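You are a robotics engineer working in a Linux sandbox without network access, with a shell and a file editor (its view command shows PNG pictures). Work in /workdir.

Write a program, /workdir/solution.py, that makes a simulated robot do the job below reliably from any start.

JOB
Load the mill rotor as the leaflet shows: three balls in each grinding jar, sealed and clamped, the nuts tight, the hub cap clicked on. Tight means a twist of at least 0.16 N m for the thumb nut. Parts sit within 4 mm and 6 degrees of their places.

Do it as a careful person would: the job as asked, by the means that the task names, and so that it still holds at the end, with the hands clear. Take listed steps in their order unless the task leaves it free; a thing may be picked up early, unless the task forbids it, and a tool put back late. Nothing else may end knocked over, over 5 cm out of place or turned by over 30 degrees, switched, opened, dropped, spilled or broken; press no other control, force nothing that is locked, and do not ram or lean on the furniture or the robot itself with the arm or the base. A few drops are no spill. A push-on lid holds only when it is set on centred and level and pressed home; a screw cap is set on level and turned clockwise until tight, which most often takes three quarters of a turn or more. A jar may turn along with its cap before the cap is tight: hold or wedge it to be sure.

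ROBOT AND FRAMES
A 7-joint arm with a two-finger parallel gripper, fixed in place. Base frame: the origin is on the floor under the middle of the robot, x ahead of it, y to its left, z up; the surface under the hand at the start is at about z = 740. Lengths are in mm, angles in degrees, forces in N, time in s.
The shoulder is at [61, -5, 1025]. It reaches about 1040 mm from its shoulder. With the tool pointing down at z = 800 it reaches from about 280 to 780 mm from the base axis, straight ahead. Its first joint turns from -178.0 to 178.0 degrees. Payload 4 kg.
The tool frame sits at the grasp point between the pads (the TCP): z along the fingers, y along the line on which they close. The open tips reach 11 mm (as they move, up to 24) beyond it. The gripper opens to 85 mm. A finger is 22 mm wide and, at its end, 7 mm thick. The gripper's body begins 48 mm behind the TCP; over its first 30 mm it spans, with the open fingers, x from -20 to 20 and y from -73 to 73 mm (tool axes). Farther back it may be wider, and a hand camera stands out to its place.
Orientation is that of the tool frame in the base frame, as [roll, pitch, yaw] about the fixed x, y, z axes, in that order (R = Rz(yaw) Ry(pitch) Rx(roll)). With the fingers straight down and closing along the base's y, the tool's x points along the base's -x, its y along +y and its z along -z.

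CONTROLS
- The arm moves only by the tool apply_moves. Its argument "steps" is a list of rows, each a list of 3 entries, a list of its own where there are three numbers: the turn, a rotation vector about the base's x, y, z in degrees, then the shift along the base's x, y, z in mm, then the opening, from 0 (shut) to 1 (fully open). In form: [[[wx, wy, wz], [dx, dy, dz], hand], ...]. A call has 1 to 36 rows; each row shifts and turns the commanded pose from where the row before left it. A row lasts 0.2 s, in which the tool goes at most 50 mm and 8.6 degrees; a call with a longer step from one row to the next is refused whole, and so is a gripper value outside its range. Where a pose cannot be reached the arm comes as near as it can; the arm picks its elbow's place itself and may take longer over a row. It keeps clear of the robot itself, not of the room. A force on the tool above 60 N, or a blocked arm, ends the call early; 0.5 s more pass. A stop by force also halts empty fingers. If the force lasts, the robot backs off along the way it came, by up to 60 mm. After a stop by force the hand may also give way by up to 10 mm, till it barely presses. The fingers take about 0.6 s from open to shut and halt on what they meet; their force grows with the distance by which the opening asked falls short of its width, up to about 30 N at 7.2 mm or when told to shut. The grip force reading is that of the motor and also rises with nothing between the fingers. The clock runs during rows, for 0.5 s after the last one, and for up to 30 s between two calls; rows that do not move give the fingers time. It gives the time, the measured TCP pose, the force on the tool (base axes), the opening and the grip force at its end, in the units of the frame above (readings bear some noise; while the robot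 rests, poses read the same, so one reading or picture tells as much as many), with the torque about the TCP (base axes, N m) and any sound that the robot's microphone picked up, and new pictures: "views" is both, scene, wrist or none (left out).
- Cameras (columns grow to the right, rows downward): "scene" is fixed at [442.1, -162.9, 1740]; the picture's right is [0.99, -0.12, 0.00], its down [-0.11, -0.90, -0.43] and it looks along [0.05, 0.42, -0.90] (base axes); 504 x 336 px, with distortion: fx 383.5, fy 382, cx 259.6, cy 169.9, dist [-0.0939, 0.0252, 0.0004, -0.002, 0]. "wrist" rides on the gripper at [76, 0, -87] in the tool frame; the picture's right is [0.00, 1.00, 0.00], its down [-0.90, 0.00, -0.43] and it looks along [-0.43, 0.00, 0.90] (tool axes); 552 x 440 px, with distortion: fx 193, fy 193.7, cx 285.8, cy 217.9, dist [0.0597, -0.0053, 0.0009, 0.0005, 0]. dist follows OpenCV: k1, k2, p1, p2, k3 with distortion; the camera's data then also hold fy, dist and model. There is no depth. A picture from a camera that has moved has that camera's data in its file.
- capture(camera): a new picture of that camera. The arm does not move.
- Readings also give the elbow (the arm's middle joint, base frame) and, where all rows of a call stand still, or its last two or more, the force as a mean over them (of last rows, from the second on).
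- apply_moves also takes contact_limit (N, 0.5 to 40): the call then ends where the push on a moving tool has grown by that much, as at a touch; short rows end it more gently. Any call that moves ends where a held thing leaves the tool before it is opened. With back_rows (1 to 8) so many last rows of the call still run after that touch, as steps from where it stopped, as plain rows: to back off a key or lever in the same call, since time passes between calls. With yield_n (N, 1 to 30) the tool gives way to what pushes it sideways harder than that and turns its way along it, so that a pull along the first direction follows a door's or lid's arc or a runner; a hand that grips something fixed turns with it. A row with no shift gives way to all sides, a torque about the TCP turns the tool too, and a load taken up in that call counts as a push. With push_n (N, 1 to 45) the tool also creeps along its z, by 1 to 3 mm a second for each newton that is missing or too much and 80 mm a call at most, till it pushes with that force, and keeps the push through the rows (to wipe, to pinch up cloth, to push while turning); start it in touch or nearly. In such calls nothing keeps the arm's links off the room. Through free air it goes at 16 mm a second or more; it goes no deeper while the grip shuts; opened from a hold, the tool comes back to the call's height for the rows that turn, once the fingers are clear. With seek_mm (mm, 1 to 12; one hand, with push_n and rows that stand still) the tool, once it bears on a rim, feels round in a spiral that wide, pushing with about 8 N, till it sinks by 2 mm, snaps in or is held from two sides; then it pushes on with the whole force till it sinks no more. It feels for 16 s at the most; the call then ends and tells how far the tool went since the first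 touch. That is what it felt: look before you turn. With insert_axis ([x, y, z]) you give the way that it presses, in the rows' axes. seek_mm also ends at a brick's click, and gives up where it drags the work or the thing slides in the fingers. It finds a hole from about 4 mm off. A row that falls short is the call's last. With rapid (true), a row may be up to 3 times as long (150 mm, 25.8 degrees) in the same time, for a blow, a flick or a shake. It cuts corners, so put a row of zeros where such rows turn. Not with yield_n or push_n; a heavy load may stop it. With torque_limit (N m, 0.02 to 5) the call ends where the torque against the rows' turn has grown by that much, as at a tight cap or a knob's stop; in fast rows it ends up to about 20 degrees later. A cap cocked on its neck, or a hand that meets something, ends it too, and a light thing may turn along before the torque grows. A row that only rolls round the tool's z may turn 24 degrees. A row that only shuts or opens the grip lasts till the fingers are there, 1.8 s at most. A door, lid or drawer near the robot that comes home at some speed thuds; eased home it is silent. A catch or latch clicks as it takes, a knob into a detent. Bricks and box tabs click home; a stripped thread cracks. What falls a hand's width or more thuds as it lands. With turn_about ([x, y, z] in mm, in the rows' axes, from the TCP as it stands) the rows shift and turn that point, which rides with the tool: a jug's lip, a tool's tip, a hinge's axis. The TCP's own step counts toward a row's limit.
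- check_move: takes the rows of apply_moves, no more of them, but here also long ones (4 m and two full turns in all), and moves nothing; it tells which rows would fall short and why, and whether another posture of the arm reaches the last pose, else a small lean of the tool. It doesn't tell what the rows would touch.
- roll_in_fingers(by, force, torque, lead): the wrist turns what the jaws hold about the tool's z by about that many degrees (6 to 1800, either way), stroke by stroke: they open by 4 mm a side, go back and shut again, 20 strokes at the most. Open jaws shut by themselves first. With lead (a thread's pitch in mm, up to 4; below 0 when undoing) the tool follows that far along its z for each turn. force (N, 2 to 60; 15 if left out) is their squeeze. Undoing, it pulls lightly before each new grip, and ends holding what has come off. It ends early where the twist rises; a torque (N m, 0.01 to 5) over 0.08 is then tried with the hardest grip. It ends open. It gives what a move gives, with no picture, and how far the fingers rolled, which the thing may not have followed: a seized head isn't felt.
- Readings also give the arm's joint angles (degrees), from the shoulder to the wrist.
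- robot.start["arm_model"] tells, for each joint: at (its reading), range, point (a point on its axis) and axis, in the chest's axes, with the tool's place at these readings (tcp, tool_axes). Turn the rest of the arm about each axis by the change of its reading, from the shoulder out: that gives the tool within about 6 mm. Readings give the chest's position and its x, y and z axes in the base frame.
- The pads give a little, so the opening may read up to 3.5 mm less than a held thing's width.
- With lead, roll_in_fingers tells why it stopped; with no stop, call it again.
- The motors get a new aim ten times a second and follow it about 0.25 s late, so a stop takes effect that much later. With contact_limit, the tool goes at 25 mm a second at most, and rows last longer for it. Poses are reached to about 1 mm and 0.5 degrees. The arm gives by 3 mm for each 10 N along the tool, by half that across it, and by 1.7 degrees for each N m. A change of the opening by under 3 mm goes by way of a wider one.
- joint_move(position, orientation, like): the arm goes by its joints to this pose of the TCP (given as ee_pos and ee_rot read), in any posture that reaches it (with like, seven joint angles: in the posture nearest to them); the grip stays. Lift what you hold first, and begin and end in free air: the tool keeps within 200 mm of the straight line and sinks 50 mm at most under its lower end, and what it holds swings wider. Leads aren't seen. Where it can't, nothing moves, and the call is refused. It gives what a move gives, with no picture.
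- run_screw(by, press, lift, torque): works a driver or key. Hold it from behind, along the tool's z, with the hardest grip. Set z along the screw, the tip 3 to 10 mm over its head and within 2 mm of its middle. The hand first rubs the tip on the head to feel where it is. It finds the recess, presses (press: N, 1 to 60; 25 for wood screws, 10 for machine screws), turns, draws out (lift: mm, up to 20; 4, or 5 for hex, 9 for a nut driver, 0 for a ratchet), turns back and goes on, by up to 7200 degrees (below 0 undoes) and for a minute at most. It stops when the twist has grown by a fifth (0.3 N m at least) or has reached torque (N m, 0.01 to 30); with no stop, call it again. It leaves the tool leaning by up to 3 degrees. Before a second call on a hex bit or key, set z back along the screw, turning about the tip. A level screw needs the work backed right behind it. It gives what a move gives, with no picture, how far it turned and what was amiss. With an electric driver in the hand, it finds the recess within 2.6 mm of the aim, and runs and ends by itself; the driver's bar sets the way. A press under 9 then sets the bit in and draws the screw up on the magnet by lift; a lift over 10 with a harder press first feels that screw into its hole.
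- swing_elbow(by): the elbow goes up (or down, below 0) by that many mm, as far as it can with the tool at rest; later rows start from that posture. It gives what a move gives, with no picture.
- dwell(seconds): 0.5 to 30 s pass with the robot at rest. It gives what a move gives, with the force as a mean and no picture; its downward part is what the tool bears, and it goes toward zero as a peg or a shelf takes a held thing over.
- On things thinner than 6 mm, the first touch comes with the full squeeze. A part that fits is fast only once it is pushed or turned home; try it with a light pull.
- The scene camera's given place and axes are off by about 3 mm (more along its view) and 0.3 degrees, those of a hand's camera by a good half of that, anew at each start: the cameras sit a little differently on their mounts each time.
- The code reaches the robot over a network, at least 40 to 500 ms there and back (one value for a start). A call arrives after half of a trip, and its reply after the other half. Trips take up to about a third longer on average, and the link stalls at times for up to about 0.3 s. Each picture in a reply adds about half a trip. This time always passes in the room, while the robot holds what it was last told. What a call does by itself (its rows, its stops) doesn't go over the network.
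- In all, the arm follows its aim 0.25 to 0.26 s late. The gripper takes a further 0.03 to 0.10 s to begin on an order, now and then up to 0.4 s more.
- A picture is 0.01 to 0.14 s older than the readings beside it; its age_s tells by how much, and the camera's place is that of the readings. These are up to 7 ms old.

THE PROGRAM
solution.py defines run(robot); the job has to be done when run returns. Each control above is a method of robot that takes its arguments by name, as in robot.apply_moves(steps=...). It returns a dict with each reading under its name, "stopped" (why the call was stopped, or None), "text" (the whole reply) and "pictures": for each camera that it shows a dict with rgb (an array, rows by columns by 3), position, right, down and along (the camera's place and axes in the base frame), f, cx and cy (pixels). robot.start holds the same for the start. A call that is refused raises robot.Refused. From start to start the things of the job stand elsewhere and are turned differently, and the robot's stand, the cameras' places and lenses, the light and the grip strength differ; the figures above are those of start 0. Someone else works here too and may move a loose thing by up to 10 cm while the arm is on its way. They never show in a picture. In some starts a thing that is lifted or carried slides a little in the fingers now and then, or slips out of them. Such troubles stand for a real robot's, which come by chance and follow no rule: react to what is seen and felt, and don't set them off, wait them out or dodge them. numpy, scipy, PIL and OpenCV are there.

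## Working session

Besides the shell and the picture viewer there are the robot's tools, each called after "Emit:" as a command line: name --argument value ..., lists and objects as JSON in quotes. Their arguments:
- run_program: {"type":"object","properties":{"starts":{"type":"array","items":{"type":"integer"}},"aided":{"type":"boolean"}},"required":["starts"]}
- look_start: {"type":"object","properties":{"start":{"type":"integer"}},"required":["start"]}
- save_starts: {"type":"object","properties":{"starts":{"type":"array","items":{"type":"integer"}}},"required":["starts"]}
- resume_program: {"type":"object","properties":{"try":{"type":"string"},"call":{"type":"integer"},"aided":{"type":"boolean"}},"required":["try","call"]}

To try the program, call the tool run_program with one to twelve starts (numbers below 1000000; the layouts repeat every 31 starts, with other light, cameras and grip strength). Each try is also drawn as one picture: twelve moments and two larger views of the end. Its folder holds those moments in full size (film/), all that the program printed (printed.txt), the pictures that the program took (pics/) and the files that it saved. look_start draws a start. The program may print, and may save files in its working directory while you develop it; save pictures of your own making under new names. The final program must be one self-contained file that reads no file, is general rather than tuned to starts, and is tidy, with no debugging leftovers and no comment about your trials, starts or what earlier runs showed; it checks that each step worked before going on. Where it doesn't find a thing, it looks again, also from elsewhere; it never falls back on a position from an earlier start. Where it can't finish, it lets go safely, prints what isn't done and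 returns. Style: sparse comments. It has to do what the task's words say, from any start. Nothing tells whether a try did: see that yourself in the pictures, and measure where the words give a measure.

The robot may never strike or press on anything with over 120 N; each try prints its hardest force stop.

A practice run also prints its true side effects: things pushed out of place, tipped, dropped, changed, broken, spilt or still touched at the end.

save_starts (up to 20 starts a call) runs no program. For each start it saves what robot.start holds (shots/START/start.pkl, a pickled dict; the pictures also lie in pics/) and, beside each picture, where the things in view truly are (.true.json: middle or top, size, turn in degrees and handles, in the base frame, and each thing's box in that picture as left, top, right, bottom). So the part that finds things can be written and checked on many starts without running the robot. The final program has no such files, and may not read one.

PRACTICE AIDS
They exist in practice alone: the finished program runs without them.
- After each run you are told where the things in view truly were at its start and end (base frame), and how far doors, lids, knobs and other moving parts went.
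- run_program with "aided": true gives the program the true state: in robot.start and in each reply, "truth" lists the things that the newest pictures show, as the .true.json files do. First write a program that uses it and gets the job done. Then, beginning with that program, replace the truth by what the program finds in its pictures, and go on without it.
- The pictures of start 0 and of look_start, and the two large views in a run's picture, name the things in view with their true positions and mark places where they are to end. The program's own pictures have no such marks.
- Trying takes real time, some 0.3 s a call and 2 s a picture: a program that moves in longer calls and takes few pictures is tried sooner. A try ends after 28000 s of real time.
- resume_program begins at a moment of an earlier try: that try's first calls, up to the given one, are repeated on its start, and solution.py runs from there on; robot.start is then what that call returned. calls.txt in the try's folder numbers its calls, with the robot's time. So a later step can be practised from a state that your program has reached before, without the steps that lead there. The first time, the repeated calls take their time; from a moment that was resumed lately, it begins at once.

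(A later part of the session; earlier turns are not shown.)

```bash
cd /workdir/dev; cat src/d_arm.py src/e_plan.py src/z_debug.py
```

```text
# ---------------------------------------------------------------- the arm

class Trouble(Exception):
    """A step did not work."""


class Lost(Trouble):
    """Something is not where it was thought to be."""


class Short(Lost):
    """The arm has not got as far as it was told."""


class Arm:
    def __init__(self, robot):
        self.robot, self.table, self.sounds, self.owed = robot, None, [], np.zeros((2, 3))
        self.read(robot.start)
        self.opening = self.gap
        self.aim = self.measured()
        picture = robot.start['pictures']['wrist']
        camera = np.array([picture['right'], picture['down'], picture['along']]).T
        self.mount = np.r_[(picture['position'] - self.tcp) @ self.axes,
                           Rotation.from_matrix(self.axes.T @ camera).as_rotvec(degrees=True)]

    def read(self, reply):
        self.reply, self.tcp, self.gap = reply, np.array(reply['ee_pos'], float), reply['finger_gap']
        self.sounds += re.findall(r'[a-z]+', str(reply.get('heard') or ''))
        self.force, self.torque = np.array(reply['ft_force']), np.array(reply['ft_torque'])
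        self.axes = Rotation.from_euler('xyz', reply['ee_rot'], degrees=True).as_matrix()

    def measured(self):
        heading = math.degrees(math.atan2(self.axes[0, 1], -self.axes[1, 1]))
        near = azimuth(self.tcp) + self.reply['joint angles'][6]
        return Pose(self.tcp, near + wrap(heading - near), math.degrees(math.asin(self.axes[2, 0])))

    def row(self, shift=(0, 0, 0), turn=np.eye(3)):
        """Rows count in tenths, so what one of them rounds off goes into the next."""
        wish = np.array([Rotation.from_matrix(turn).as_rotvec(degrees=True), shift]) + self.owed
        self.owed = wish - wish.round(1)
        return [*wish.round(1).tolist(), float(np.clip(self.opening / FULL_GAP, 0, 1))]

    def send(self, rows, views='none', **limits):
        """Runs rows of any number; tells why they were stopped, if they were."""
        for i in range(0, len(rows), 36):
            try:
                self.read(self.robot.apply_moves(steps=rows[i:i + 36], views=views if i + 36 >= len(rows) else 'none',
                                                 **limits))
            except self.robot.Refused as refusal:
                self.aim = self.measured()
                raise Trouble(f'a move was refused: {refusal}')
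            log_call(self, len(rows[i:i + 36]), limits)  #DBG
            if self.reply['stopped']:
                break
            if 'out of reach' in self.reply['text']:
                self.aim = self.measured()
                raise Short('the arm does not reach its aim')
        return self.reply['stopped']

    def follow(self, poses, pace=45., swing=8.4, still=0, views='none', **limits):
        """Goes through poses; tells whether one of the limits ended the move."""
        path = [self.aim]
        for goal in poses:
            start = path[-1]
            turn = math.hypot(goal.heading - start.heading, goal.tilt - start.tilt)
            count = math.ceil(max(np.linalg.norm(goal.tcp - start.tcp) / pace, turn / swing) - 1e-6)
            path += [start.towards(goal, (i + 1) / count) for i in range(count)]
        legs = list(zip(path, path[1:]))
        rows = [self.row(b.tcp - a.tcp, b.axes @ a.axes.T) for a, b in legs]
        rows += [self.row()] * (still if views == 'none' else 2)
        stopped = self.send(rows or [self.row()], views, **limits)
        self.aim = path[-1]
        if stopped and legs:
            self.aim = min((a.towards(b, share) for a, b in legs for share in np.linspace(0, 1, 21)),
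                           key=lambda p: np.linalg.norm(p.tcp - self.tcp) + 30 * np.linalg.norm(p.axes - self.axes))
        if stopped and (not limits or 'left the tool' in stopped):
            self.aim = self.measured()
            raise Trouble(stopped)
        return bool(stopped)

    def set_joints(self, joints):
        """Goes to a posture by the joints; tells whether it could."""
        place, axes = SHOULDER, np.eye(3)
        for spin, bend, length in zip(np.multiply(joints[:6:2], [1, -1, -1]), joints[1::2], LINKS):
            axes = axes @ rot(UP * spin) @ rot([0, bend, 0])
            place = place + length * axes[:, 2]
        angles = Rotation.from_matrix(axes @ rot(UP * (180 - joints[6]))).as_euler('xyz', degrees=True)
        try:
            self.read(self.robot.joint_move(position=place.tolist(), orientation=angles.tolist(), like=joints))
        except self.robot.Refused as refusal:  #DBG
            log('REFUSED', refusal)  #DBG
            return False  #DBG
        except self.robot.Refused:
            return False
        log_call(self, 0, 'joint')  #DBG
        self.aim = self.measured()
        return True

    def twisted(self):
        _, _, upper_arm, _, forearm, wrist, _ = self.reply['joint angles']
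        return abs(upper_arm) > 55 or abs(forearm) > 80 or wrist < 0

    def draw_in(self):
        """Lifts the hand and draws it in, with the arm in its plain posture: elbow up, wrist bent down."""
        side = azimuth(self.tcp)
        high = Pose(SHOULDER + 400 * way(side) + 65 * UP, self.aim.heading, 0)
        with suppress(Short):
            self.follow([self.aim.at_level(high.tcp[2]).within_reach(), high])
        if not self.set_joints([side, 12, 0, 85, 0, 83, 0]):
            self.set_joints([*self.reply['joint angles'][:5], 10, 0])
            for wrist in (10, 83):
                self.set_joints([side, 12, 0, 85, 0, wrist, 0])

    def home_in(self, steps, tolerance):
        """Sinks in steps, each of which works off the miss so far; joints that keep moving don't stick."""
        for step in steps:
            miss = (self.aim.tcp - self.tcp) * [1, 1, 0]
            turn = self.aim.heading - self.measured().heading
            turn *= abs(turn) > .7
            if np.linalg.norm(miss) < tolerance and not turn:
                return
            self.aim = self.aim.shifted(-UP * step)
            if (np.linalg.norm(miss) > 12 or abs(turn) > 6
                    or self.send([self.row(.9 * miss - UP * step, rot(UP * turn))])):
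                self.aim = self.measured()
                raise Trouble('the hand does not get to its aim')

    def lower(self, level, force, pace=1.5):
        """Goes straight down to a level; tells whether it met something."""
        return self.follow([self.aim.at_level(level)], pace, contact_limit=force)

    def rise(self, height, pace):
        """Goes up by so much, or as far as it can."""
        with suppress(Short):
            self.follow([self.aim.shifted(UP * height).within_reach()], pace)

    def set_opening(self, opening, still=1):
        self.opening = opening
        self.follow([], still=still)

    def view(self):
        """The hand camera's picture that came with the last move."""
        view = View(self.reply['pictures']['wrist'], self.tcp, self.axes, self.gap, self.mount)
        return view.balance(self.table)


# ---------------------------------------------------------------- planning

@lru_cache(256)
def hand_points(gap, shut=None):
    """Points on the hand's surface, in its own frame."""
    points = []
    for box in hand_boxes(gap, shut):
        spacing = 5 if box[5] > -40 else 10
        ticks = [np.linspace(a, b, math.ceil((b - a) / spacing) + 1) for a, b in zip(box[::2], box[1::2])]
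        block = np.stack(np.meshgrid(*ticks, indexing='ij'), -1)
        inside = np.zeros(block.shape[:3], bool)
        inside[1:-1, 1:-1, :-1] = True
        points.append(block[~inside])
    return np.vstack(points)


class Grasp(namedtuple('Grasp', 'width low spare tilt along skew')):
    """Fingers round an upright part: their lowest corner is low above its foot, along from its middle.
    A bar that is taken askew swings into line as they close."""

    def pose(self, foot, heading):
        axes, lean = Pose(foot, heading, self.tilt).axes, math.sin(math.radians(self.tilt))
        tip = foot + self.along * way(heading - self.skew) + UP * (self.low + (11 - 9 * abs(lean)) * abs(lean))
        return Pose(tip + 9 * lean * axes[:, 0] - tip_depth(self.width) * axes[:, 2], heading, self.tilt)

    def points(self):
        """All that needs room, in the hand's frame."""
        points = hand_points(self.width + self.spare, self.width)
        for skew in np.linspace(0, self.skew, 4)[:3 if self.skew else 0]:
            pose = self._replace(skew=skew).pose(0 * UP, skew)
            points = np.vstack([points, (Part(BAR, 6 * UP, 90).shell() - pose.tcp) @ pose.axes])
        return points


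class Obstacles:
    """A map of heights, widened by several margins, and poses that have given trouble."""
    MARGINS = {12: 0., 8: .4, 6: 1., 4: 2.5, 2: 6., 0: 15.}

    def __init__(self, grid, heights, shunned):
        self.grid, self.shunned = grid, shunned
        self.maps = {m: cv2.dilate(heights, grid.disc(m)) for m in self.MARGINS}

    def risk(self, pose, points):
        """A cost that grows as the hand comes near to things, and is infinite where it touches."""
        world = pose.tcp + points @ pose.axes.T
        heights = world[:, 2] - TABLE
        slack = (heights - heights.min()) / 3
        for margin, cost in self.MARGINS.items():
            if (heights - np.minimum(slack, margin) > self.grid.read(self.maps[margin], world)).all():
                return cost + 4 * sum(apart(p.tcp, pose.tcp) < 30 and abs(p.heading - pose.heading) < 25
                                      and abs(p.tilt - pose.tilt) < 12 for p in self.shunned)
        return math.inf

    def clear_level(self, pose, points):
        """The lowest level of the TCP at which the points pass over everything."""
        world = pose.tcp + points @ pose.axes.T
        return pose.tcp[2] + (TABLE + self.grid.read(self.maps[12], world) - world[:, 2]).max()

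    def above(self, pose, points, rise):
        return pose.at_level(max(pose.tcp[2] + rise, self.clear_level(pose, points) + 10)).within_reach()

    def route(self, start, goal, points):
        """Up, across and down again, no higher than need be."""
        turn = math.hypot(goal.heading - start.heading, goal.tilt - start.tilt)
        count = math.ceil(max(apart(start.tcp, goal.tcp) / 10, turn / 5, 1))
        level, across = max(min(start.tcp[2], TABLE + 220), goal.tcp[2]), []
        for _ in range(3):
            across = [start.towards(goal, i / count).at_level(level).within_reach() for i in range(count + 1)]
            level = max(level, *(self.clear_level(p, points) + (20 if count > 8 else 10) for p in across))
        return [p.at_level(level) for p in across[:-1:8] + across[-1:]] + [goal]


Plan = namedtuple('Plan', 'cost part goal grasp pick put')


def grasps_of(kind, rough):
    """Ways to hold a kind of part, each with its cost, the cheapest first. Rough ones only serve to fetch it."""
    places, skews, found = {0: 0}, [0], []
    if kind is BAR:
        places, skews = {along: abs(along) / 8 for along in range(-45, 31, 15)}, range(-30, 31, 10) if rough else [0]
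    elif kind is BALL or rough and kind.radius < 15:
        places = {0: 0, -6: 4, 6: 4}
    for (rank, (width, low)), tilt, along, skew, (spare, cost) in product(
            enumerate(kind.grips), range(0, 65 if rough else 41, 8), places, skews, ((14, 0), (8, 2))):
        lean, slope, slant = math.sin(math.radians(tilt)), math.tan(math.radians(tilt)), math.radians(abs(skew))
        spare += round(width / math.cos(slant) - width + (22 + 10 * slope) * math.tan(slant))
        if low + (11 - 9 * lean) * lean < kind.height - 2.5 and (kind is BAR or not along or tilt < 20):
            found.append((cost + 2 * rank + tilt / 12 + (tilt / 25) ** 2 + places[along] + abs(skew) / 5,
                          Grasp(width, low, spare, tilt, along, skew)))
    return sorted(found)


def headings_for(part, skew=0):
    """Headings from which the fingers fit round a part, each with its cost."""
    middle = azimuth(part.foot)
    if part.kind is BAR:
        return [(0., middle + wrap(part.yaw + side + skew - middle)) for side in (90, -90)]
    return [(0., middle + turn) for turn in np.arange(-140, 141, 5.)]


def best_pose(pose_at, points, obstacles, headings, wish):
    """The cheapest of the poses at several headings, as cost and pose."""
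    best = (math.inf, None)
    for cost, heading in sorted((c + abs(h - wish) / 70, h) for c, h in headings):
        pose = pose_at(heading)
        if cost < best[0] and pose.reachable(4) and pose.shifted(40 * UP).reachable():
            cost += max(pose.strain, pose.at_level(TABLE + 180).within_reach().strain) + obstacles.risk(pose, points)
            best = min(best, (cost, pose), key=lambda b: b[0])
    return best


def turning_range(grasp, foot):
    """The headings between which a grasp can turn a nut."""
    middle = azimuth(foot)
    span = 0
    while span < MOST_ROLL - 6 and all(grasp.pose(foot, middle + side * (span + 6)).reachable(6) for side in (-1, 1)):
        span += 6
    return middle - span, middle + span


def plan_move(part, around, goal, beside, heading, rough=False):
    """The cheapest plan to bring a part to a goal; without any, the cost is infinite."""
    best = Plan(math.inf, part, goal, None, None, None)
    for cost, grasp in grasps_of(part.kind, rough):
        if cost >= best.cost:
            break
        goal_headings = headings_for(goal)
        if part.kind is NUT and not rough:
            last, first = turning_range(grasp, goal.foot)
            goal_headings = [(600 / (first - last), first)] if first - last > 60 else []
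        pick_cost, pick = best_pose(partial(grasp.pose, part.foot), grasp.points(), around,
                                    headings_for(part, grasp.skew), heading)
        if cost + pick_cost < best.cost:
            square = grasp._replace(skew=0)
            put_cost, put = best_pose(partial(square.pose, goal.foot), square.points(), beside,
                                      goal_headings, pick.heading)
            best = min(best, Plan(cost + pick_cost + put_cost, part, goal, grasp, pick, put), key=lambda p: p.cost)
    return best


def swings_of(kind, lean):
    """Ways to take a part that leans towards the hand's heading across its axis, and to swing it about the
    fingers' line until it is upright or on its side: cost, grasp, the pose over a spot at nought, the lean there."""
    part, (radius, bottom, top) = Part.resting(kind, 0 * UP, 0, lean), kind.sections[0]
    line = part.foot + np.arange(bottom + .5, top)[:, None] * part.axes[:, 2]
    tilts, tip, hand = range(-35, 61, 5), tip_depth(2 * radius), hand_points(2 * radius)
    for tilt, new_tilt in product(tilts, tilts):
        left, options = wrap(lean + tilt - new_tilt), []
        if abs(left) > 32 and abs(abs(left) - 90) > 3:
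            continue
        cost = (abs(left) / 4 if abs(left) < 45 else 20) + (tilt / 40) ** 2 + (new_tilt / 40) ** 2
        put = Pose(0 * UP, 0, new_tilt)
        for depth, along in product(range(4, 21, 4), range(-12, 13, 4)):
            grasp = Grasp(2 * radius, max(line[:, 2].mean() - depth, 2), 0, tilt, along, 0)
            pose = grasp.pose(0 * UP, 0)
            x, _, z = ((line - pose.tcp) @ pose.axes).T
            held = ((abs(x) < 10) & (tip - 28 < z) & (z < tip - 2.5)).sum()
            shell = (part.shell() - pose.tcp) @ pose.axes @ put.axes.T
            drop = max(shell[:, 2].min() - (hand @ put.axes[2]).min() + 2.5, 0)
            if held > 3:
                options.append((cost + 30 / held + drop / 2 + depth / 20, grasp,
                                put.shifted(-np.r_[shell.mean(0)[:2], shell[:, 2].min() - drop - .1]), left))
        yield from sorted(options, key=lambda option: option[0])[:2]


def plan_righting(part, around, spots, heading):
    """The cheapest plan to set a tumbled part on one of the spots, upright or at least easier to turn."""
    kind, ground, middle = part.kind, part.ground, azimuth(part.foot)
    sides = [(part.lean, [part.yaw]), (-part.lean, [part.yaw + 180])] if part.lean < 180 else [(180, range(0, 360, 10))]
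    ways = [(cost, grasp, put, 0, left, headings) for lean, headings in sides
            for cost, grasp, put, left in swings_of(kind, lean)]
    for tilt in range(0, 41, 10) if abs(part.lean - 90) < 15 else ():
        by_ends = Grasp(kind.height, max(kind.radius - 14, 2), 0, tilt, 0, 0)
        ways += [(30 + tilt / 10, by_ends, by_ends.pose(0 * UP, 0), -side, 90, [part.yaw + side]) for side in (90, -90)]
    best = Plan(math.inf, part, None, None, None, None)
    for (cost, grasp, put, turn, left, headings), (spare, extra) in product(sorted(ways, key=lambda w: w[0]),
                                                                             ((14, 0), (7, 2))):
        if cost >= best.cost:
            break
        grasp = grasp._replace(spare=spare)
        pick_cost, pick = best_pose(partial(grasp.pose, ground), grasp.points(), around,
                                    [(cost + extra, middle + wrap(h - middle)) for h in headings], heading)
        for spot in spots if pick_cost < best.cost else ():
            # A part that is left on its side is easiest to turn if its axis lies across the arm's way.
            put_headings = [((abs(left) > 45) * 6 * abs(math.cos(math.radians(h + turn))), azimuth(spot.foot) + h)
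                            for h in range(-135, 136, 15)]
            put_cost, pose = best_pose(lambda h: Pose(spot.foot + rot(UP * h) @ put.tcp, h, put.tilt),
                                       grasp.points(), around, put_headings, pick.heading)
            if pick_cost + put_cost < best.cost:
                goal = Part.resting(kind, spot.foot, pose.heading + turn, left)
                best = Plan(pick_cost + put_cost, part, goal, grasp, pick, pose)
    return best


import pickle, json, time, traceback
np.set_printoptions(precision=2, suppress=True, linewidth=200)
_N = [0, 0]
def log(*a):
    with open('log.txt', 'a') as f: print(*a, file=f)
def log_call(arm, n, limits):
    _N[1] += 1; r = arm.reply
    with open('calls.log', 'a') as f:
        print(_N[1], r['time_s'], n, limits or '', arm.tcp, r['ee_rot'], 'F', r['ft_force'], r['ft_torque'], 'g', r['finger_gap'], r['gripper_force'], 'j', [round(a) for a in r['joint angles']], r.get('heard', ''), (r['stopped'] or '')[:90], file=f)
    if any(w in r['text'] for w in ('short','reach')): log('  TEXT', _N[1], [l for l in r['text'].splitlines() if 'short' in l or 'reach' in l])
    if r.get('heard'): log('  heard', r['heard'], 'call', _N[1], r['time_s'])
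def dump(job, tag, view, **kw):
    _N[0] += 1
    d = {k: (dict(kind=v.kind.name, foot=v.foot, yaw=v.yaw) if isinstance(v, Part) else (v.kind.name, v.spot, v.height)) for k, v in kw.items()}
    a = job.arm
    if view: d.update(pic=view.picture, p=view.tcp, R=view.tool, gap=a.gap, truth=a.reply.get('truth'))
    else: d.update(heights=job.bench.heights.astype(np.float16), table=job.bench.table, parts=[(p.kind.name, p.foot, p.yaw, p.score) for p in job.bench.parts])
    d.update(mount=a.mount, tablelog=a.table, rotor=job.rotor and tuple(job.rotor), held=job.held and (job.held.offset, job.held.tilt), grasp=job.plan and tuple(job.plan.grasp), t=a.reply['time_s'], call=_N[1])
    pickle.dump(d, open(f'{_N[0]:03d}_{tag}.pkl', 'wb'))
    if tag != 'survey': log(f'[{_N[0]} {tag} t={a.reply["time_s"]:.0f} call {_N[1]}]')
_NAMES = {'jar': 'grinding jar', 'lid': 'grinding jar lid', 'ball': 'grinding ball'}
def truth_in_hand(job, kind):
    a = job.arm; T = [t for t in a.reply.get('truth') or [] if t['name'] == _NAMES.get(kind.name, kind.name)]
    if not T: return ''
    t = min(T, key=lambda t: apart(t['centre'], a.tcp))
    return 'TRUE', t['centre'] - (a.tcp + a.axes @ (job.held[0] + upright_in_hand(job.held.tilt) @ UP * kind.height / 2)), t['foot_top_z']
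```

```bash
cd /workdir/dev; sed -n 1,330p src/f_job.py
```

```text
# ---------------------------------------------------------------- the job

SURVEY_SPOTS = ((-220, 10), (-220, -200), (0, -220), (230, -220), (240, 20), (0, -10))
LEAD, NUT_HOME, FREE_TURN, TIGHT = 1.28 / 360, 108., 1850, .25
MOST_STEPS, MOST_SETBACKS = 150, 9

# The held part's foot and edges in the hand's frame, and the tilt at which it was taken.
Hold = namedtuple('Hold', 'offset shell tilt')


def upright_in_hand(tilt):
    return Pose(UP, 0, tilt).axes.T @ rot(UP * 90)


class Job:
    def __init__(self, robot):
        self.robot, self.arm = robot, Arm(robot)
        self.todo, self.done, self.doubts = list(SEATS), [], []
        self.rotor = self.bench = self.first_bench = self.plan = self.held = None
        self.stud, self.turned, self.dropped, self.trim = None, 0., set(), 0
        self.bosses, self.bumps, self.shunned, self.doubted, self.setbacks = [], [], [], [], Counter()

    # ------------------------------------------------------------ looking around

    def look_from(self, tcp, turn=0., tilt=0.):
        try:
            self.arm.follow([Pose(tcp, azimuth(tcp) + turn, tilt).within_reach()], views='wrist')
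        except Short:
            self.arm.follow([], views='wrist')
        dump(self, 'survey', self.arm.view())  #DBG
        return self.arm.view()

    def find_rotor(self):
        """Spots the rotor from afar, with the arm moved aside if it hides it."""
        self.arm.draw_in()
        for side in (None, 40, -40, 0):
            views = [] if side is None else [self.look_from(SHOULDER + 380 * way(side) + 60 * UP, tilt=24)]
            centre = spot_rotor([View(self.robot.capture(camera='scene')['pictures']['scene']).balance()])
            if centre is None and views:
                centre = spot_rotor(views)
            if centre is not None:
                return centre
        raise Lost('the rotor is not to be seen')

    def calibrate(self, views, centre):
        """Fits the rotor's place and the camera's mount together to all the views."""
        def outline_of(outline):
            def at(x, view):
                view.set_mount(x[3:])
                return placed(outline, at_height(x, 0), rot(UP * x[2]))
            return at

        mount = self.arm.mount
        play = [.3] * 3 + [.03] * 3 if self.done else [4] * 3 + [.3] * 3
        centre = centre + best_shift(views, placed(ROTOR_RIM, centre), level_shifts(32, 1.6))
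        x, _ = fit_edges(views, outline_of(ROTOR_RIM), [*centre[:2], 0, *mount], [5, 5, .01, *play], (6, 4, 3, 2))
        x[2] = rotor_yaw(views, at_height(x, 0))
        if self.rotor:
            turned = wrap(x[2] - self.rotor.yaw, 180)
            x[2] = self.rotor.yaw + turned * (abs(turned) > 8 or apart(x, self.rotor.centre) > 3)
        x, share = fit_edges(views, outline_of(ROTOR_OUTLINE), [*x[:6], *mount[3:]], [5, 5, 3, *play],
                             (1.5, 1.5, 1.3, 1, 1))
        log('calibrate', x, round(share, 2))  #DBG
        if share < .25:
            raise Lost('the rotor cannot be measured')
        for view in views:
            view.set_mount(x[3:])
        return Rotor(at_height(x, 0), x[2]), x[3:]

    def survey_spots(self):
        """Where to look from, to the right of the rotor and ahead of it; after setbacks, from elsewhere too."""
        setbacks = sum(self.setbacks.values())
        others = np.array(SURVEY_SPOTS[-2::-1]) * (1.45, .6, 1.25, .75, 1.6)[(setbacks - 2) % 5]
        return SURVEY_SPOTS if setbacks < 2 else [*SURVEY_SPOTS[:-1], *others, SURVEY_SPOTS[-1]]

    def survey(self):
        """Measures the rotor and finds the loose parts."""
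        arm = self.arm
        centre = self.find_rotor()
        near = centre - way(azimuth(centre)) * max(30, apart(centre, SHOULDER) - 640)
        arm.opening = FULL_GAP
        arm.follow([Pose(at_height(near, 310), azimuth(near), 0).within_reach()])
        views = [self.look_from(at_height(near, 220), tilt=8)]
        centre = spot_rotor([views[0].balance()])
        if centre is None:
            raise Lost('the rotor is not where it seemed to be')
        views += [self.look_from(at_height(near, 175), turn) for turn in (80, -80)]
        arm.table = table_colour(views, centre)
        views = [view.balance(arm.table) for view in views]
        centre = self.calibrate(views, centre)[0].centre
        leaflet = find_leaflet(views, centre)
        if leaflet is None:
            raise Lost('the leaflet is not to be seen')
        arm.follow([arm.aim.at_level(TABLE + 200).within_reach()])
        for right, ahead in self.survey_spots():
            spot = centre + right * way(leaflet[0] - 90) + ahead * way(leaflet[0])
            tilt = np.clip((apart(spot, SHOULDER) - 300) / 12, 0, 24)
            views.append(self.look_from(at_height(spot - (76 - 1.8 * tilt) * way(azimuth(spot)), 200), tilt=tilt))
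        self.rotor, mount = self.calibrate(views, centre)
        if not self.done:
            arm.mount = mount
        wanted = {kind.name: sum(seat.kind is kind for seat in self.todo) for kind in KINDS}
        self.bench = Bench(views, self.rotor, leaflet, wanted, self.doubted, self.first_bench)
        self.first_bench = self.first_bench or self.bench
        self.bosses = [p.foot for p in self.first_bench.as_found if p.kind is RING and p.foot[2] > TABLE + TRAY_TOP]
        for part in (p for p in self.bench.parts if p.kind.bores and p.kind.name in self.dropped):
            part.suspect |= not any(part.is_still(old) for old in self.first_bench.as_found)
        log('leaflet', leaflet, *[f'\n  {k} ' + ' '.join(f'{p.score:.2f}{p.foot.round()}{round(p.lean) or ""}' for p in v[:wanted[k] + 1]) for k, v in self.bench.dbg.items()])  #DBG
        dump(self, 'bench', None)  #DBG

    def rotor_columns(self, without=None):
        """The rotor and what is on it, as shape, radius and height."""
        parts = [self.rotor.part_in(seat) for seat in self.done if seat.kind is not BALL]
        return ([(p, p.kind.radius, p.top - TABLE) for p in parts if not without or apart(p.foot, without.foot) > 5]
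                + [(Part(NUT, self.rotor.point(at, 0)), radius, top) for at, radius, top in ROTOR_COLUMNS])

    def obstacles(self, without=None):
        """All that stands on the table, less the parts that are centred on a given one."""
        grid = self.bench.grid
        heights = cv2.erode(self.bench.heights, grid.disc(self.trim if without else 0))
        columns = [(p, p.kind.radius, p.top - TABLE) for p in self.bench.parts]
        columns += [(Part(RING, foot), 20, HOLDER_TOP + 10) for foot in self.bosses]
        columns = [c for c in columns if not without or apart(c[0].foot, without.foot) > 5]
        columns += [(Part(NUT, point), 2, point[2] - TABLE) for point in self.bumps] + self.rotor_columns(without)
        for shape, radius, top in columns:
            window = grid.window(shape.foot, 110)
            heights[window] = np.maximum(heights[window], top * (shape.distance(grid.xy[window]) < radius + .5))
        return Obstacles(grid, heights, self.shunned)

    def body(self):
        """Points on the hand and in what it holds."""
        points = [hand_points(max(self.arm.gap, self.arm.opening))]
        if self.held:
            shell = self.held.shell
            points += [shell, (shell + shell.mean(0)) / 2]
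        return np.vstack(points)

    def travel(self, pose, rise, views='none'):
        """Goes over everything to a pose at least so high above the given one."""
        if self.held is None and self.arm.twisted():
            self.arm.draw_in()
        obstacles, body = self.obstacles(), self.body()
        goal = obstacles.above(pose, body, rise)
        self.arm.follow(obstacles.route(self.arm.aim, goal, body), 40 if self.held else 48, views=views)

    # ------------------------------------------------------------ taking a part

    def choose(self, seat):
        """A plan for the part that is best to take, and whether it has to be put down on the way."""
        goal, heading = self.rotor.part_in(seat), self.arm.aim.heading
        beside, options = self.obstacles(goal), []
        for part in (p for p in self.bench.parts if p.kind is seat.kind and not p.suspect):
            around, doubt = self.obstacles(part), 40 * max(.45 - part.score, 0)
            plan = plan_move(part, around, goal, beside, heading)
            options.append((plan.cost + doubt, plan, False))
            for spot in self.free_spots(part, around) if plan.cost > 12 else ():
                fetch = plan_move(part, around, spot, around, heading, rough=True)
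                options.append((fetch.cost + plan_move(spot, around, goal, beside, heading).cost + doubt, fetch, True))
        if not options:
            raise Lost(f'no loose {seat.kind.name} is to be seen')
        cost, plan, staged = min(options, key=lambda option: option[0])
        return self.feasible(plan, cost), staged

    def feasible(self, plan, cost):
        """Where there is no way, the next plan may brush the map's rims, and is carried out by feel."""
        if cost == math.inf:
            self.trim = min(self.trim + 4, 12)
            raise Lost(f'there is no way to take the {plan.part.kind.name}')
        return plan

    def free_spots(self, part, obstacles):
        """Places on the bare table, well within reach, where a part can be put down."""
        grid = self.bench.grid
        room = ndimage.distance_transform_edt(self.bench.table & (obstacles.maps[0] == 0)) * grid.cell
        score = np.minimum(room, 75) - .1 * abs(np.linalg.norm(grid.xy - SHOULDER[:2], axis=-1) - 520)
        spots = [at_height(grid.xy[i], 0) for i in grid.peaks(score.astype(np.float32), 0, 30, 4)]
        spots = [Part(part.kind, spot, azimuth(spot) + turn) for spot in spots
                 for turn in (range(90, 270, 30) if part.kind is BAR else (0,))]
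        fits = [(grid.read(room, spot.shell()).min(), i) for i, spot in enumerate(spots)]
        return [spots[i] for gap, i in sorted(fits, reverse=True)[:3] if gap > 6]

    def sight(self, plan):
        """Measures an upright part again from above; gives the pose to take it in."""
        part, view, grid = plan.part, self.arm.view(), Grid(plan.part.foot, 90, 1.5)
        dump(self, 'hover', view, part=part)  #DBG
        near = np.linalg.norm(grid.xy - part.foot[:2], axis=-1) < 12
        rests = {part.foot[2] - TABLE, *(self.bench.rests_at(part.foot) if part.kind is not BALL else ())}
        found = [p for rest in rests for p in find_parts([view], grid, part.kind, rest, near, 9.6)]
        found.sort(key=lambda p: -p.score - .1 * (abs(p.foot[2] - part.foot[2]) < 2))
        log('hover', part.kind.name, part.foot, [(p.foot - part.foot, round(float(p.score), 2)) for p in found[:1]], *[round(float(p.score), 2) for p in found[1:]])  #DBG
        if not found or found[0].score < .3:
            self.doubted.append(part)
            raise Lost(f'the {part.kind.name} is not where it was seen')
        turned = wrap(found[0].yaw - part.yaw, 180)
        part.foot, part.yaw = found[0].foot, part.yaw + turned
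        return plan.grasp.pose(part.foot, plan.pick.heading + turned)

    def pick(self, plan):
        arm, part, grasp, self.plan = self.arm, plan.part, plan.grasp, plan
        depth = part.top - part.ground[2] - grasp.low
        arm.opening = grasp.width + grasp.spare
        self.travel(plan.pick, depth + 35, 'none' if part.lean else 'wrist')
        pose = plan.pick if part.lean else self.sight(plan)
        way_down = [pose.at_level(arm.aim.tcp[2]).within_reach(), pose.shifted(UP * (depth + 12))]
        if arm.follow(way_down, 5, contact_limit=6) if self.trim else arm.follow(way_down):
            raise Lost(f'the hand does not get down to the {part.kind.name}')
        arm.home_in((4, 4), 1.2)
        if arm.lower(pose.tcp[2], 6, 5) and arm.tcp[2] > pose.tcp[2] + 2:
            self.bumps += [arm.tcp + arm.axes @ [0, side * (arm.gap / 2 + 4), tip_depth(arm.gap)] for side in (-1, 1)]
            raise Lost(f'the fingers do not get round the {part.kind.name}')
        arm.set_opening(0)
        log('grip', arm.gap, grasp.width)  #DBG
        if not -4.5 < arm.gap - grasp.width < 2.5:
            self.doubted.append(part)
            raise Lost(f'the fingers did not close on the {part.kind.name}')
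        part.foot = part.foot + grasp.along * (way(pose.heading - grasp.skew) - way(pose.heading))
        part.yaw += grasp.skew
        part.foot -= arm.axes[:, 1] * ((part.middle - arm.tcp) @ arm.axes[:, 1])
        self.held = Hold((part.foot - arm.tcp) @ arm.axes, (part.shell() - arm.tcp) @ arm.axes, arm.measured().tilt)
        self.bench.parts.remove(part)
        arm.follow([arm.aim.shifted(UP * 14)], 7)
        self.check_gap()

    def check_gap(self):
        if self.arm.gap < self.plan.grasp.width - 4.5:
            raise Lost(f'the {self.plan.part.kind.name} has slipped')

    def check_hold(self, view):
        """Makes sure that the part sits in the fingers as it was taken."""
        kind, (offset, _, tilt) = self.plan.part.kind, self.held
        self.check_gap()
        if kind is not BALL:
            def outline_of(x, _):
                return placed(kind.outline, view.tcp + view.tool @ (offset + [*x[:2], 0]), view.tool @ upright_in_hand(x[2]))

            shift = best_shift([view], outline_of([0, 0, tilt], None), np.outer(np.arange(-12, 12.1, .5), view.tool[:, 0]))
            x, share = fit_edges([view], outline_of, [shift @ view.tool[:, 0], 0, tilt], [2, .3, 3], (2, 1.5, 1, 1))
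            log('held', kind.name, offset, round(tilt, 1), x - [0, 0, tilt], round(share, 2), *truth_in_hand(self, kind))  #DBG
            complaint = f'the {kind.name} has shifted in the fingers'
            leeway = self.setbacks[complaint]
            if max(abs(x[0]), abs(x[2] - tilt) / 2) > 2 + leeway or share < .25 - .1 * leeway:
                raise Trouble(complaint)
        view.hide(view.tcp + self.held.shell @ view.tool.T)

    def pose_for(self, foot, heading):
        """The pose at which the held part stands upright on a point."""
        pose = Pose(foot, heading, self.held.tilt)
        return pose.shifted(-pose.axes @ self.held.offset)

    def let_go(self):
        self.arm.set_opening(self.plan.grasp.width + self.plan.grasp.spare)
        self.held = None

    def put_down(self, spot, pose):
        """Sets the held part on the table and keeps track of it."""
        arm, tumbled = self.arm, self.plan.part.lean
        pose = pose if tumbled else self.pose_for(spot.foot, pose.heading)
        self.travel(pose, 25)
        self.check_gap()
        arm.follow([pose.shifted(UP * 20)], 20)
        arm.lower(pose.tcp[2] - (1.5 if tumbled else 6), 4, 2)
        self.let_go()
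        spot.score = self.plan.part.score
        self.bench.parts.append(spot)
        arm.rise(spot.top - spot.ground[2] + 15, 20)

    # ------------------------------------------------------------ a part that has fallen over

    def inspect(self, part):
        """Looks closely, from three sides, at how a part lies."""
        arm, views = self.arm, []
        arm.opening = FULL_GAP
        over = part.ground + UP * (max(2 * part.kind.radius, part.kind.height) + 32)
        for turn in np.array([1, 0, -1]) * math.copysign(100, arm.aim.heading - azimuth(over)):
            self.travel(Pose(over - 15 * way(azimuth(over) + turn), azimuth(over) + turn, 0), 0, 'wrist')
            views.append(arm.view())
            for shape, radius, top in self.rotor_columns():
                if top > part.top - TABLE and shape.kind is not BAR:
                    views[-1].hide(np.vstack([circle(radius, z, *shape.foot[:2])[:, :3] for z in (part.top, TABLE + top)]))
            dump(self, 'close', views[-1], part=part)  #DBG
        found = self.bench.find_fallen(views, part.kind, part.ground, 14)
        if found.score < .34 - .02 * sum(self.setbacks.values()):
            self.doubted.append(part)
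            raise Lost(f'the fallen {part.kind.name} is not where it was seen')
        self.bench.parts[self.bench.parts.index(part)] = found
        return found

    def stand_up(self, part):
        for _ in range(5):
            part = self.inspect(part)
            if not part.lean:
                return
            around = self.obstacles(part)
            plan = plan_righting(part, around, self.free_spots(part, around), self.arm.aim.heading)
            self.feasible(plan, plan.cost)
            log('RIGHT', part.kind.name, part.middle, round(part.lean), round(part.yaw), round(plan.cost, 1), np.array(plan.grasp), round(plan.pick.heading), '->', plan.put.tcp, round(plan.put.heading), plan.put.tilt, plan.goal.lean)  #DBG
            self.pick(plan)
            self.put_down(plan.goal, plan.put)
            part = plan.goal
        raise Lost(f'the fallen {part.kind.name} does not stand up')

    # ------------------------------------------------------------ fitting a part

    def aim_at(self, seat, heading):
        """Looks at the seat and at the held part; gives the pose in which the part is home."""
        pose = self.pose_for(self.rotor.part_in(seat).foot, heading)
        back = 0 if seat.kind is BAR else 22 + 1.2 * seat.kind.radius
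        self.travel(pose.shifted(-back * way(heading)), seat.lead + 28, 'wrist')
        view, old = self.arm.view(), self.rotor
        dump(self, 'over', view, seat=seat)  #DBG
        self.check_hold(view)
        x, share = fit_edges([view], lambda x, _: placed(ROTOR_OUTLINE, at_height(x, 0), rot(UP * x[2])),
                             [*old.centre[:2], old.yaw], [2, 2, 1], (4, 2, 1.5, 1, 1))
        log('rotor', x - [*old.centre[:2], old.yaw], round(share, 2))  #DBG
        if share < .22:
            raise Lost('the rotor is not where it was seen')
        if apart(x, old.centre) > 1 or abs(x[2] - old.yaw) > .8:
            self.rotor = Rotor(at_height(x, 0), x[2])
        foot = self.rotor.part_in(seat).foot
        if seat.guide is not None:
            x, share = fit_edges([view], lambda x, _: placed(seat.guide, at_height(x, 0)), foot[:2], [1, 1], (2, 1.5, 1, 1))
            log('guide', x - foot[:2], round(share, 2))  #DBG
            if share > .5:
                foot[:2] = x
        if seat.kind is BAR:
            heading += wrap(self.rotor.yaw + 90 - heading, 180)
        return self.pose_for(foot, heading)
```

```bash
cd /workdir/dev; sed -n 330,600p src/f_job.py; cat lib.py; cat t30.py; cat sm.sh; cat st.py
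```

```text
    def approach(self, seat, home):
        """Brings the held part just over its guide."""
        arm, start = self.arm, home.shifted(UP * (seat.lead + 13))
        arm.follow(self.obstacles().route(arm.aim, start.shifted(UP * 10), self.body()) + [start], 30)
        arm.home_in((3, 3, 3), 2 if seat.kind is BALL else .45)
        self.check_gap()

    def insert(self, seat, heading):
        arm = self.arm
        for _ in range(2):
            home = self.aim_at(seat, heading)
            self.approach(seat, home)
            if seat.kind is BALL:
                arm.follow([home], 6)
                return self.check_gap()
            arm.sounds.clear()
            arm.lower(home.tcp[2] - 4 - seat.push / 1.5, seat.push)
            log('insert', seat.kind.name, arm.tcp - home.tcp, arm.force, arm.sounds)  #DBG
            deep = home.tcp[2] + (5 if seat.kind in (JAR, BAR) else 3)
            if arm.tcp[2] > deep:
                arm.follow([], still=2, push_n=max(seat.push, 8), seek_mm=2.5, insert_axis=[0, 0, -1])
                arm.aim = arm.measured()
                log('seek', arm.tcp - home.tcp, arm.reply['stopped'])  #DBG
            if arm.tcp[2] < deep:
                if seat.kind is CAP and 'snap' not in arm.sounds:
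                    arm.lower(home.tcp[2] - 22, 25)
                if seat.kind is not CAP or 'snap' in arm.sounds:
                    return self.check_gap()
            arm.follow([arm.aim.at_level(home.tcp[2] + seat.lead + 10)], 6)
        raise Trouble(f'the {seat.kind.name} does not go into its place')

    def sits(self, seat):
        """Draws the hand back and looks whether the part sits in its place."""
        arm, part = self.arm, self.rotor.part_in(seat)
        if seat.kind is NUT:
            part.foot[2] = TABLE + NUT_HOME
        clear = arm.aim.shifted(UP * (seat.kind.height + 25 - self.plan.grasp.low)).within_reach()
        arm.follow([clear], 20, views='none' if seat.kind is BALL else 'wrist')
        if seat.kind is BALL:
            return True
        view, foot = arm.view(), part.foot.copy()
        dump(self, 'done', view, seat=seat)  #DBG
        share = fit_upright(part, [view], 2.4, (1.5, 1.5, 1))
        log('verify', seat.kind.name, part.foot - foot, round(part.yaw - self.rotor.yaw, 1), round(share, 2))  #DBG
        least = .48 - .07 * self.setbacks[f'the {seat.kind.name} sits badly']
        if seat.kind is RING:
            least = 1 if ring_is_cocked(view, foot) else least - .18
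        return share > least and np.linalg.norm(part.foot - foot) < 4.5

    def take_back(self, pose, hold):
        """Takes hold again of a part that sits badly and lifts it off."""
        arm = self.arm
        arm.follow([pose.at_level(arm.aim.tcp[2]).within_reach()])
        arm.lower(pose.tcp[2], 6, 4)
        arm.set_opening(0)
        self.held = hold
        self.check_gap()

    def count_balls(self, seat):
        arm, jar = self.arm, Part(JAR, self.rotor.point(seat.spot, 24))
        arm.opening, count = 50, 0
        for turn in (0, 50, -50):
            pose = Pose(at_height(jar.foot, 150), azimuth(jar.foot) + turn, 16)
            self.travel(pose.shifted(-(pose.axes @ arm.mount[:3]) * [1, 1, 0]), 0, 'wrist')
            dump(self, 'balls', arm.view(), seat=seat)  #DBG
            count = max(count, balls_in(arm.view(), jar))
            if count == 3:
                break
        return count

    # ------------------------------------------------------------ the nuts

    def turn_nut(self, pose_at, heading, swing=None, **options):
        """Turns the hand about the nut's axis to a heading."""
        start = self.arm.aim
        swing = swing or (23.7 if self.plan.grasp.tilt == 0 else 8.4)
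        count = max(math.ceil(abs(heading - start.heading) / swing - 1e-6), 1)
        poses = [pose_at(h) for h in np.linspace(start.heading, heading, count + 1)[1:]]
        return self.arm.follow(poses, swing=swing + .01, **options)

    def holds_fast(self):
        """Tugs at the nut; tells whether it stays down."""
        arm, start, level = self.arm, self.arm.aim, self.arm.tcp[2]
        for rise in range(6, 16, 3):
            arm.follow([start.shifted(UP * rise)], 3, still=3)
            log('tug', arm.force, round(arm.tcp[2] - level, 1), rise)  #DBG
            if arm.force[2] < -3:
                break
            if arm.tcp[2] > level + 4.5:
                return False
        arm.follow([start.shifted(UP * 1.2)], 4)
        return True

    def start_nut(self, seat):
        """Sets the nut on its stud and turns it until it holds against a pull."""
        arm = self.arm
        last, first = turning_range(self.plan.grasp, self.rotor.part_in(seat).foot)
        last = max(last, first - 190)
        for shift in [0 * UP] * 2 + [1.1 * way(angle) for angle in range(0, 360, 90)]:
            home = self.aim_at(seat, first).shifted(shift)
            self.approach(seat, home)
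            touched = arm.lower(home.tcp[2] - 6, seat.push, 1.2)
            log('nut touch', touched, arm.tcp - home.tcp)  #DBG
            if touched and arm.tcp[2] > home.tcp[2] + 5:
                raise Trouble('something is on the stud already')
            if touched:
                foot = arm.aim.tcp + arm.aim.axes @ self.held.offset
                self.stud, self.turned = foot, first - last
                self.turn_nut(lambda h: self.pose_for(foot - UP * (1.2 + LEAD * (first - h)), h), last, 8.4)
                if self.holds_fast():
                    self.held = None
                    return
                self.stud = None
            arm.follow([arm.aim.at_level(max(arm.aim.tcp[2], home.tcp[2] + 12))], 6)
        raise Trouble('the thumb nut does not take its thread')

    def tighten(self, seat):
        """Runs the nut down stroke by stroke, and pulls it up until the twist is there."""
        arm, grasp = self.arm, self.plan.grasp
        last, first = turning_range(grasp, self.rotor.part_in(seat).foot)

        def pose_at(heading, lead=LEAD):
            return grasp.pose(at_height(self.stud, NUT_HOME + 1 - lead * (first - heading)), heading)

        if np.linalg.norm(arm.tcp - pose_at(arm.aim.heading).tcp) > 14:
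            self.stud = self.rotor.part_in(seat).foot
            arm.opening = grasp.width + 14
            self.travel(pose_at(first), 35)
            arm.follow([pose_at(first).at_level(arm.aim.tcp[2]).within_reach()])
        else:
            arm.set_opening(grasp.width + 8)
        arm.lower(pose_at(arm.aim.heading, 0).tcp[2], 6, 4)
        arm.follow([pose_at(arm.aim.heading, 0)])
        snug = False
        while self.turned < 2.2 * FREE_TURN:
            free = FREE_TURN - self.turned
            arm.set_opening(grasp.width + 8)
            self.turn_nut(lambda h: pose_at(h, 0), first, still=1)
            arm.set_opening(grasp.width - 4.5 if free > 0 else 0)
            if arm.gap < max(arm.opening + 1, 20):
                self.stud = None
                raise Lost('the thumb nut is not on its stud')
            if free > 0:
                self.turn_nut(pose_at, max(last, first - free - 10))
            elif not snug:
                snug = self.turn_nut(pose_at, last, 8.4, torque_limit=.13)
            log('stroke', round(self.turned + first - arm.aim.heading), snug, arm.tcp - arm.aim.tcp, arm.force, arm.torque)  #DBG
            while snug and arm.aim.heading > last + 6:
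                self.turn_nut(pose_at, arm.aim.heading - 6, still=3)
                twist = (arm.torque + np.cross(arm.tcp - self.stud, arm.force) / 1000)[2]
                log('twist', round(twist, 2), round(self.turned + first - arm.aim.heading))  #DBG
                if twist > TIGHT:
                    self.stud = None
                    return
            self.turned += first - arm.aim.heading
        raise Trouble('the thumb nut does not get tight')

    # ------------------------------------------------------------ the whole

    def fit(self, seat):
        if self.stud is None:
            loose = [part for part in self.bench.parts if part.kind is seat.kind]
            if loose and all(part.suspect for part in loose):
                self.stand_up(loose[0])
            plan, staged = self.choose(seat)
            log('PLAN', seat.kind.name, seat.spot, round(plan.cost, 1), staged, tuple(plan.grasp), round(plan.pick.heading), round(plan.put.heading))  #DBG
            self.pick(plan)
            if staged:
                return self.put_down(plan.goal, plan.put)
            if seat.kind is NUT:
                self.start_nut(seat)
            else:
                self.insert(seat, plan.put.heading)
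        if seat.kind is NUT:
            self.tighten(seat)
        pose, hold = self.arm.aim, self.held
        self.let_go()
        if not self.sits(seat):
            if seat.kind is not NUT:
                self.take_back(pose, hold)
                raise Trouble(f'the {seat.kind.name} sits badly')
            self.doubts.append('a thumb nut is tight but may not be all the way down')
        self.done.append(self.todo.pop(0))
        self.setbacks, self.bumps, self.shunned, self.trim = Counter(), [], [], 0
        if seat.kind is BALL and self.todo[0][:2] != seat[:2] and self.count_balls(seat) < 3:
            self.make_up_balls()

    def make_up_balls(self):
        """A jar seems short of a ball: it gets another if one too many lies about."""
        self.todo.insert(0, self.done.pop())
        self.survey()
        loose = sum(part.kind is BALL and part.score > .35 for part in self.bench.parts)
        if loose < sum(seat.kind is BALL for seat in self.todo):
            self.done.append(self.todo.pop(0))
            self.doubts.append('a jar may hold fewer than three balls')

    def back_off(self):
        """Puts back what the hand holds and lifts the hand clear; tells whether it put something back."""
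        arm = self.arm
        arm.follow([], still=4)
        if self.held and arm.gap < 4:
            self.dropped.add(self.plan.part.kind.name)
        elif self.held and self.stud is not None and not self.holds_fast():
            self.stud = None
        if self.held is None or arm.gap < 4 or self.stud is not None:
            self.held = None
            arm.set_opening(min(max(arm.opening, arm.gap + 8), FULL_GAP))
            arm.rise(50, 15)
            return False
        arm.rise(25, 8)
        if arm.twisted():
            arm.draw_in()
        spot, pose = self.plan.part, self.plan.pick
        if spot.kind is RING or sum(self.setbacks.values()) > 3:
            spot = (self.free_spots(spot, self.obstacles()) + [spot])[0]
            pose = pose if spot.kind is BAR else pose._replace(heading=azimuth(spot.foot))
        self.put_down(spot, pose)
        return True

    def leave(self):
        """Lowers what is still in the hand until it rests, lets go, and lifts the hand clear."""
        arm = self.arm
        with suppress(Trouble):
            if self.held:
                arm.lower(arm.tcp[2] + TABLE - (arm.tcp + self.held.shell @ arm.axes.T)[:, 2].min(), 4, 5)
        with suppress(Trouble):
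            arm.set_opening(max(arm.opening, arm.gap + 8), still=3)
        with suppress(Trouble):
            arm.rise(max(30, TABLE + 230 - arm.tcp[2]), 45)

    def work(self):
        known, stuck = False, False
        for _ in range(MOST_STEPS):
            if not self.todo or sum(self.setbacks.values()) >= MOST_SETBACKS + 2 * stuck:
                break
            try:
                if stuck:
                    known &= self.back_off()
                    stuck = False
                elif not known:
                    self.survey()
                    known = True
                else:
                    self.fit(self.todo[0])
            except (Trouble, ValueError, cv2.error) as trouble:
                print('Trying again:', trouble)
                log('TROUBLE', trouble, '' if isinstance(trouble, Trouble) else traceback.format_exc())  #DBG
                self.setbacks[str(trouble)] += 1
                if self.plan and (isinstance(trouble, Short) or self.setbacks[str(trouble)] > 1):
                    self.shunned += [self.plan.pick, self.plan.put]
                known, stuck = known and type(trouble) is Trouble, True
        self.leave()


def run(robot):
    job = Job(robot)
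    job.work()
    for doubt in job.doubts:
        print('Not certain:', doubt)
    print('Not done: ' + ', '.join(seat.kind.name for seat in job.todo) if job.todo else 'The rotor is loaded.')
import glob,pickle,sys,os,numpy as np
np.set_printoptions(precision=2,suppress=True,linewidth=200)
sys.path.insert(0,'/workdir/dev')
from show import tile
from truth import truth
for _f in sorted(glob.glob('/workdir/dev/src/*.py')): exec(compile(open(_f).read(),_f,'exec'))
def mount0(d):
    c=d['pic']; R=d['R']; A=np.array([c['right'],c['down'],c['along']]).T
    return np.r_[(np.array(c['position'])-d['p'])@R, Rotation.from_matrix(R.T@A).as_rotvec(degrees=True)]
def load(f,mount=None):
    d=pickle.load(open(f,'rb')); v=View(d['pic'],d['p'],d['R'],d['gap'],mount0(d) if mount is None else mount); v.d=d; return v
def overlay(v,P,k=3,pad=10,mask=False):
    uv,_,ok=v.normals(P)
    x0,y0,x1,y1=np.clip(np.r_[uv[ok].min(0)-pad,uv[ok].max(0)+pad].astype(int),0,[552,440,552,440])
    im=v.picture['rgb'][:,:,::-1].copy()
    if mask: im[v.free<.5,1]|=64
    im=cv2.resize(im[y0:y1,x0:x1],None,fx=k,fy=k,interpolation=cv2.INTER_CUBIC)
    for u in uv[ok]: cv2.circle(im,tuple(np.round(((u-[x0,y0]+.5)*k-.5)*16).astype(int)),10,(255,0,255),-1,cv2.LINE_AA,4)
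    return im
def ld(f):
    d=pickle.load(open(f,'rb'))
    v=View(d['pic'],d['p'],d['R'],d['gap'],d['mount']).balance(d['tablelog']); v.d=d; return v
def survey_of(run,k=0):
    fs=sorted(glob.glob(f'/workdir/runs/{run}/*.pkl')); b=[i for i,f in enumerate(fs) if 'bench' in f][k]
    B=pickle.load(open(fs[b],'rb')); V=[]
    for f in fs[:b][::-1]:
        if 'survey' not in f or len(V)==9: break
        d=pickle.load(open(f,'rb')); v=View(d['pic'],d['p'],d['R'],d['gap'],B['mount']).balance(B['tablelog']); v.d=d; V.insert(0,v)
    return V,B
log=lambda *a: print('   ',*a)
class _A: pass
def job_of(run,k=0,ndone=None):
    """A Job with the bench of the k-th survey."""
    V,B=survey_of(run,k); j=Job.__new__(Job); j.arm=_A(); j.arm.aim=Pose(UP,20,0); j.rotor=Rotor(*B['rotor'])
    j.bench=Bench(V,j.rotor,find_leaflet(V[:3],j.rotor.centre),{k.name:k.count for k in KINDS},[])
    j.bench.parts=[p for p in j.bench.parts if p.score>.35]
    j.done,j.todo=SEATS[:ndone],SEATS[ndone:]; j.bosses=[]; j.bumps=[]; j.shunned=[]; j.trim=0; j.V=V
    return j
from lib import *
# crops round a point in all survey views: run k x y z [half]
run,k=sys.argv[1],int(sys.argv[2]); p=np.array(list(map(float,sys.argv[3:6]))); h=float(sys.argv[6]) if len(sys.argv)>6 else 55
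V,B=survey_of(run,k); ims=[]
for v in V:
    if not v.sees(p[None])[0]: continue
    uv=v.project(p[None])[0]; r=int(h*193/np.linalg.norm(v.eye-p)*1.2)
    im=cv2.getRectSubPix(np.ascontiguousarray(v.picture['rgb'][:,:,::-1]),(2*r,2*r),tuple(map(float,uv)))
    ims.append(cv2.resize(im,(260,260),interpolation=cv2.INTER_CUBIC))
cv2.imwrite(sys.argv[7] if len(sys.argv)>7 else '/workdir/v/a.png',tile(ims,6))
#!/bin/bash
# usage: sm.sh run pattern
sed 's/np.float64//g; s/np.float32//g; s/array//g; s/  */ /g' /workdir/runs/$1/log.txt | grep -E "$2" | cut -c1-${3:-150}
import glob,re,sys,numpy as np,collections
np.set_printoptions(precision=2,suppress=True,linewidth=200)
S=collections.defaultdict(list); V=collections.defaultdict(list); H=collections.defaultdict(list); HV=collections.defaultdict(list)
num=lambda s:[float(x) for x in re.findall(r'-?\d+\.?\d*(?:e-?\d+)?',s.replace('float64','').replace('float32',''))]
for f in sorted(sum([glob.glob(f'/workdir/runs/{p}*/log.txt') for p in sys.argv[1:]],[])):
    L=open(f).read().split('\n'); run=f.split('/')[-2]
    for i,l in enumerate(L):
        if m:=re.match(r'insert (.*?) \[(.*?)\]',l):
            S[m[1]].append(num(m[2]))
            for n in L[i+1:i+3]:
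                if n.startswith('seek'): print(run,m[1],num(m[2]),n[:70])
        if m:=re.match(r'nut touch True \[(.*?)\]',l): S['nut'].append(num(m[1]))
        if m:=re.match(r'verify (.*?) (\[.*)',l): V[m[1]].append(num(m[2]))
        if m:=re.match(r'held (.*?) (\[.*?)(TRUE.*)?$',l): H[m[1]].append(num(m[2])[4:8])
        if m:=re.match(r'hover (.*?) (\[.*)',l): HV[m[1]].append(num(m[2])[-1] if len(num(m[2]))>3 else 0)
for k,v in S.items():
    v=np.array(v); print('insert',k,len(v),'lat rms/max',np.sqrt((v[:,:2]**2).sum(1).mean()).round(2),np.hypot(*v[:,:2].T).max().round(2),'z',np.percentile(v[:,2],[0,10,50,90,100]))
for k,v in V.items():
    v=np.array(v); print('verify',k,len(v),'off',np.sort(np.linalg.norm(v[:,:3],axis=1))[-4:],'z',v[:,2].min(),v[:,2].max(),'share',np.sort(v[:,-1])[:5])
for k,v in H.items():
    v=np.array(v); print('held',k,len(v),'x',np.sort(abs(v[:,0]))[-3:],'tilt',np.sort(abs(v[:,2]))[-3:],'share',np.sort(v[:,-1])[:4])
for k,v in HV.items(): print('hover',k,np.sort(v)[:6])
```

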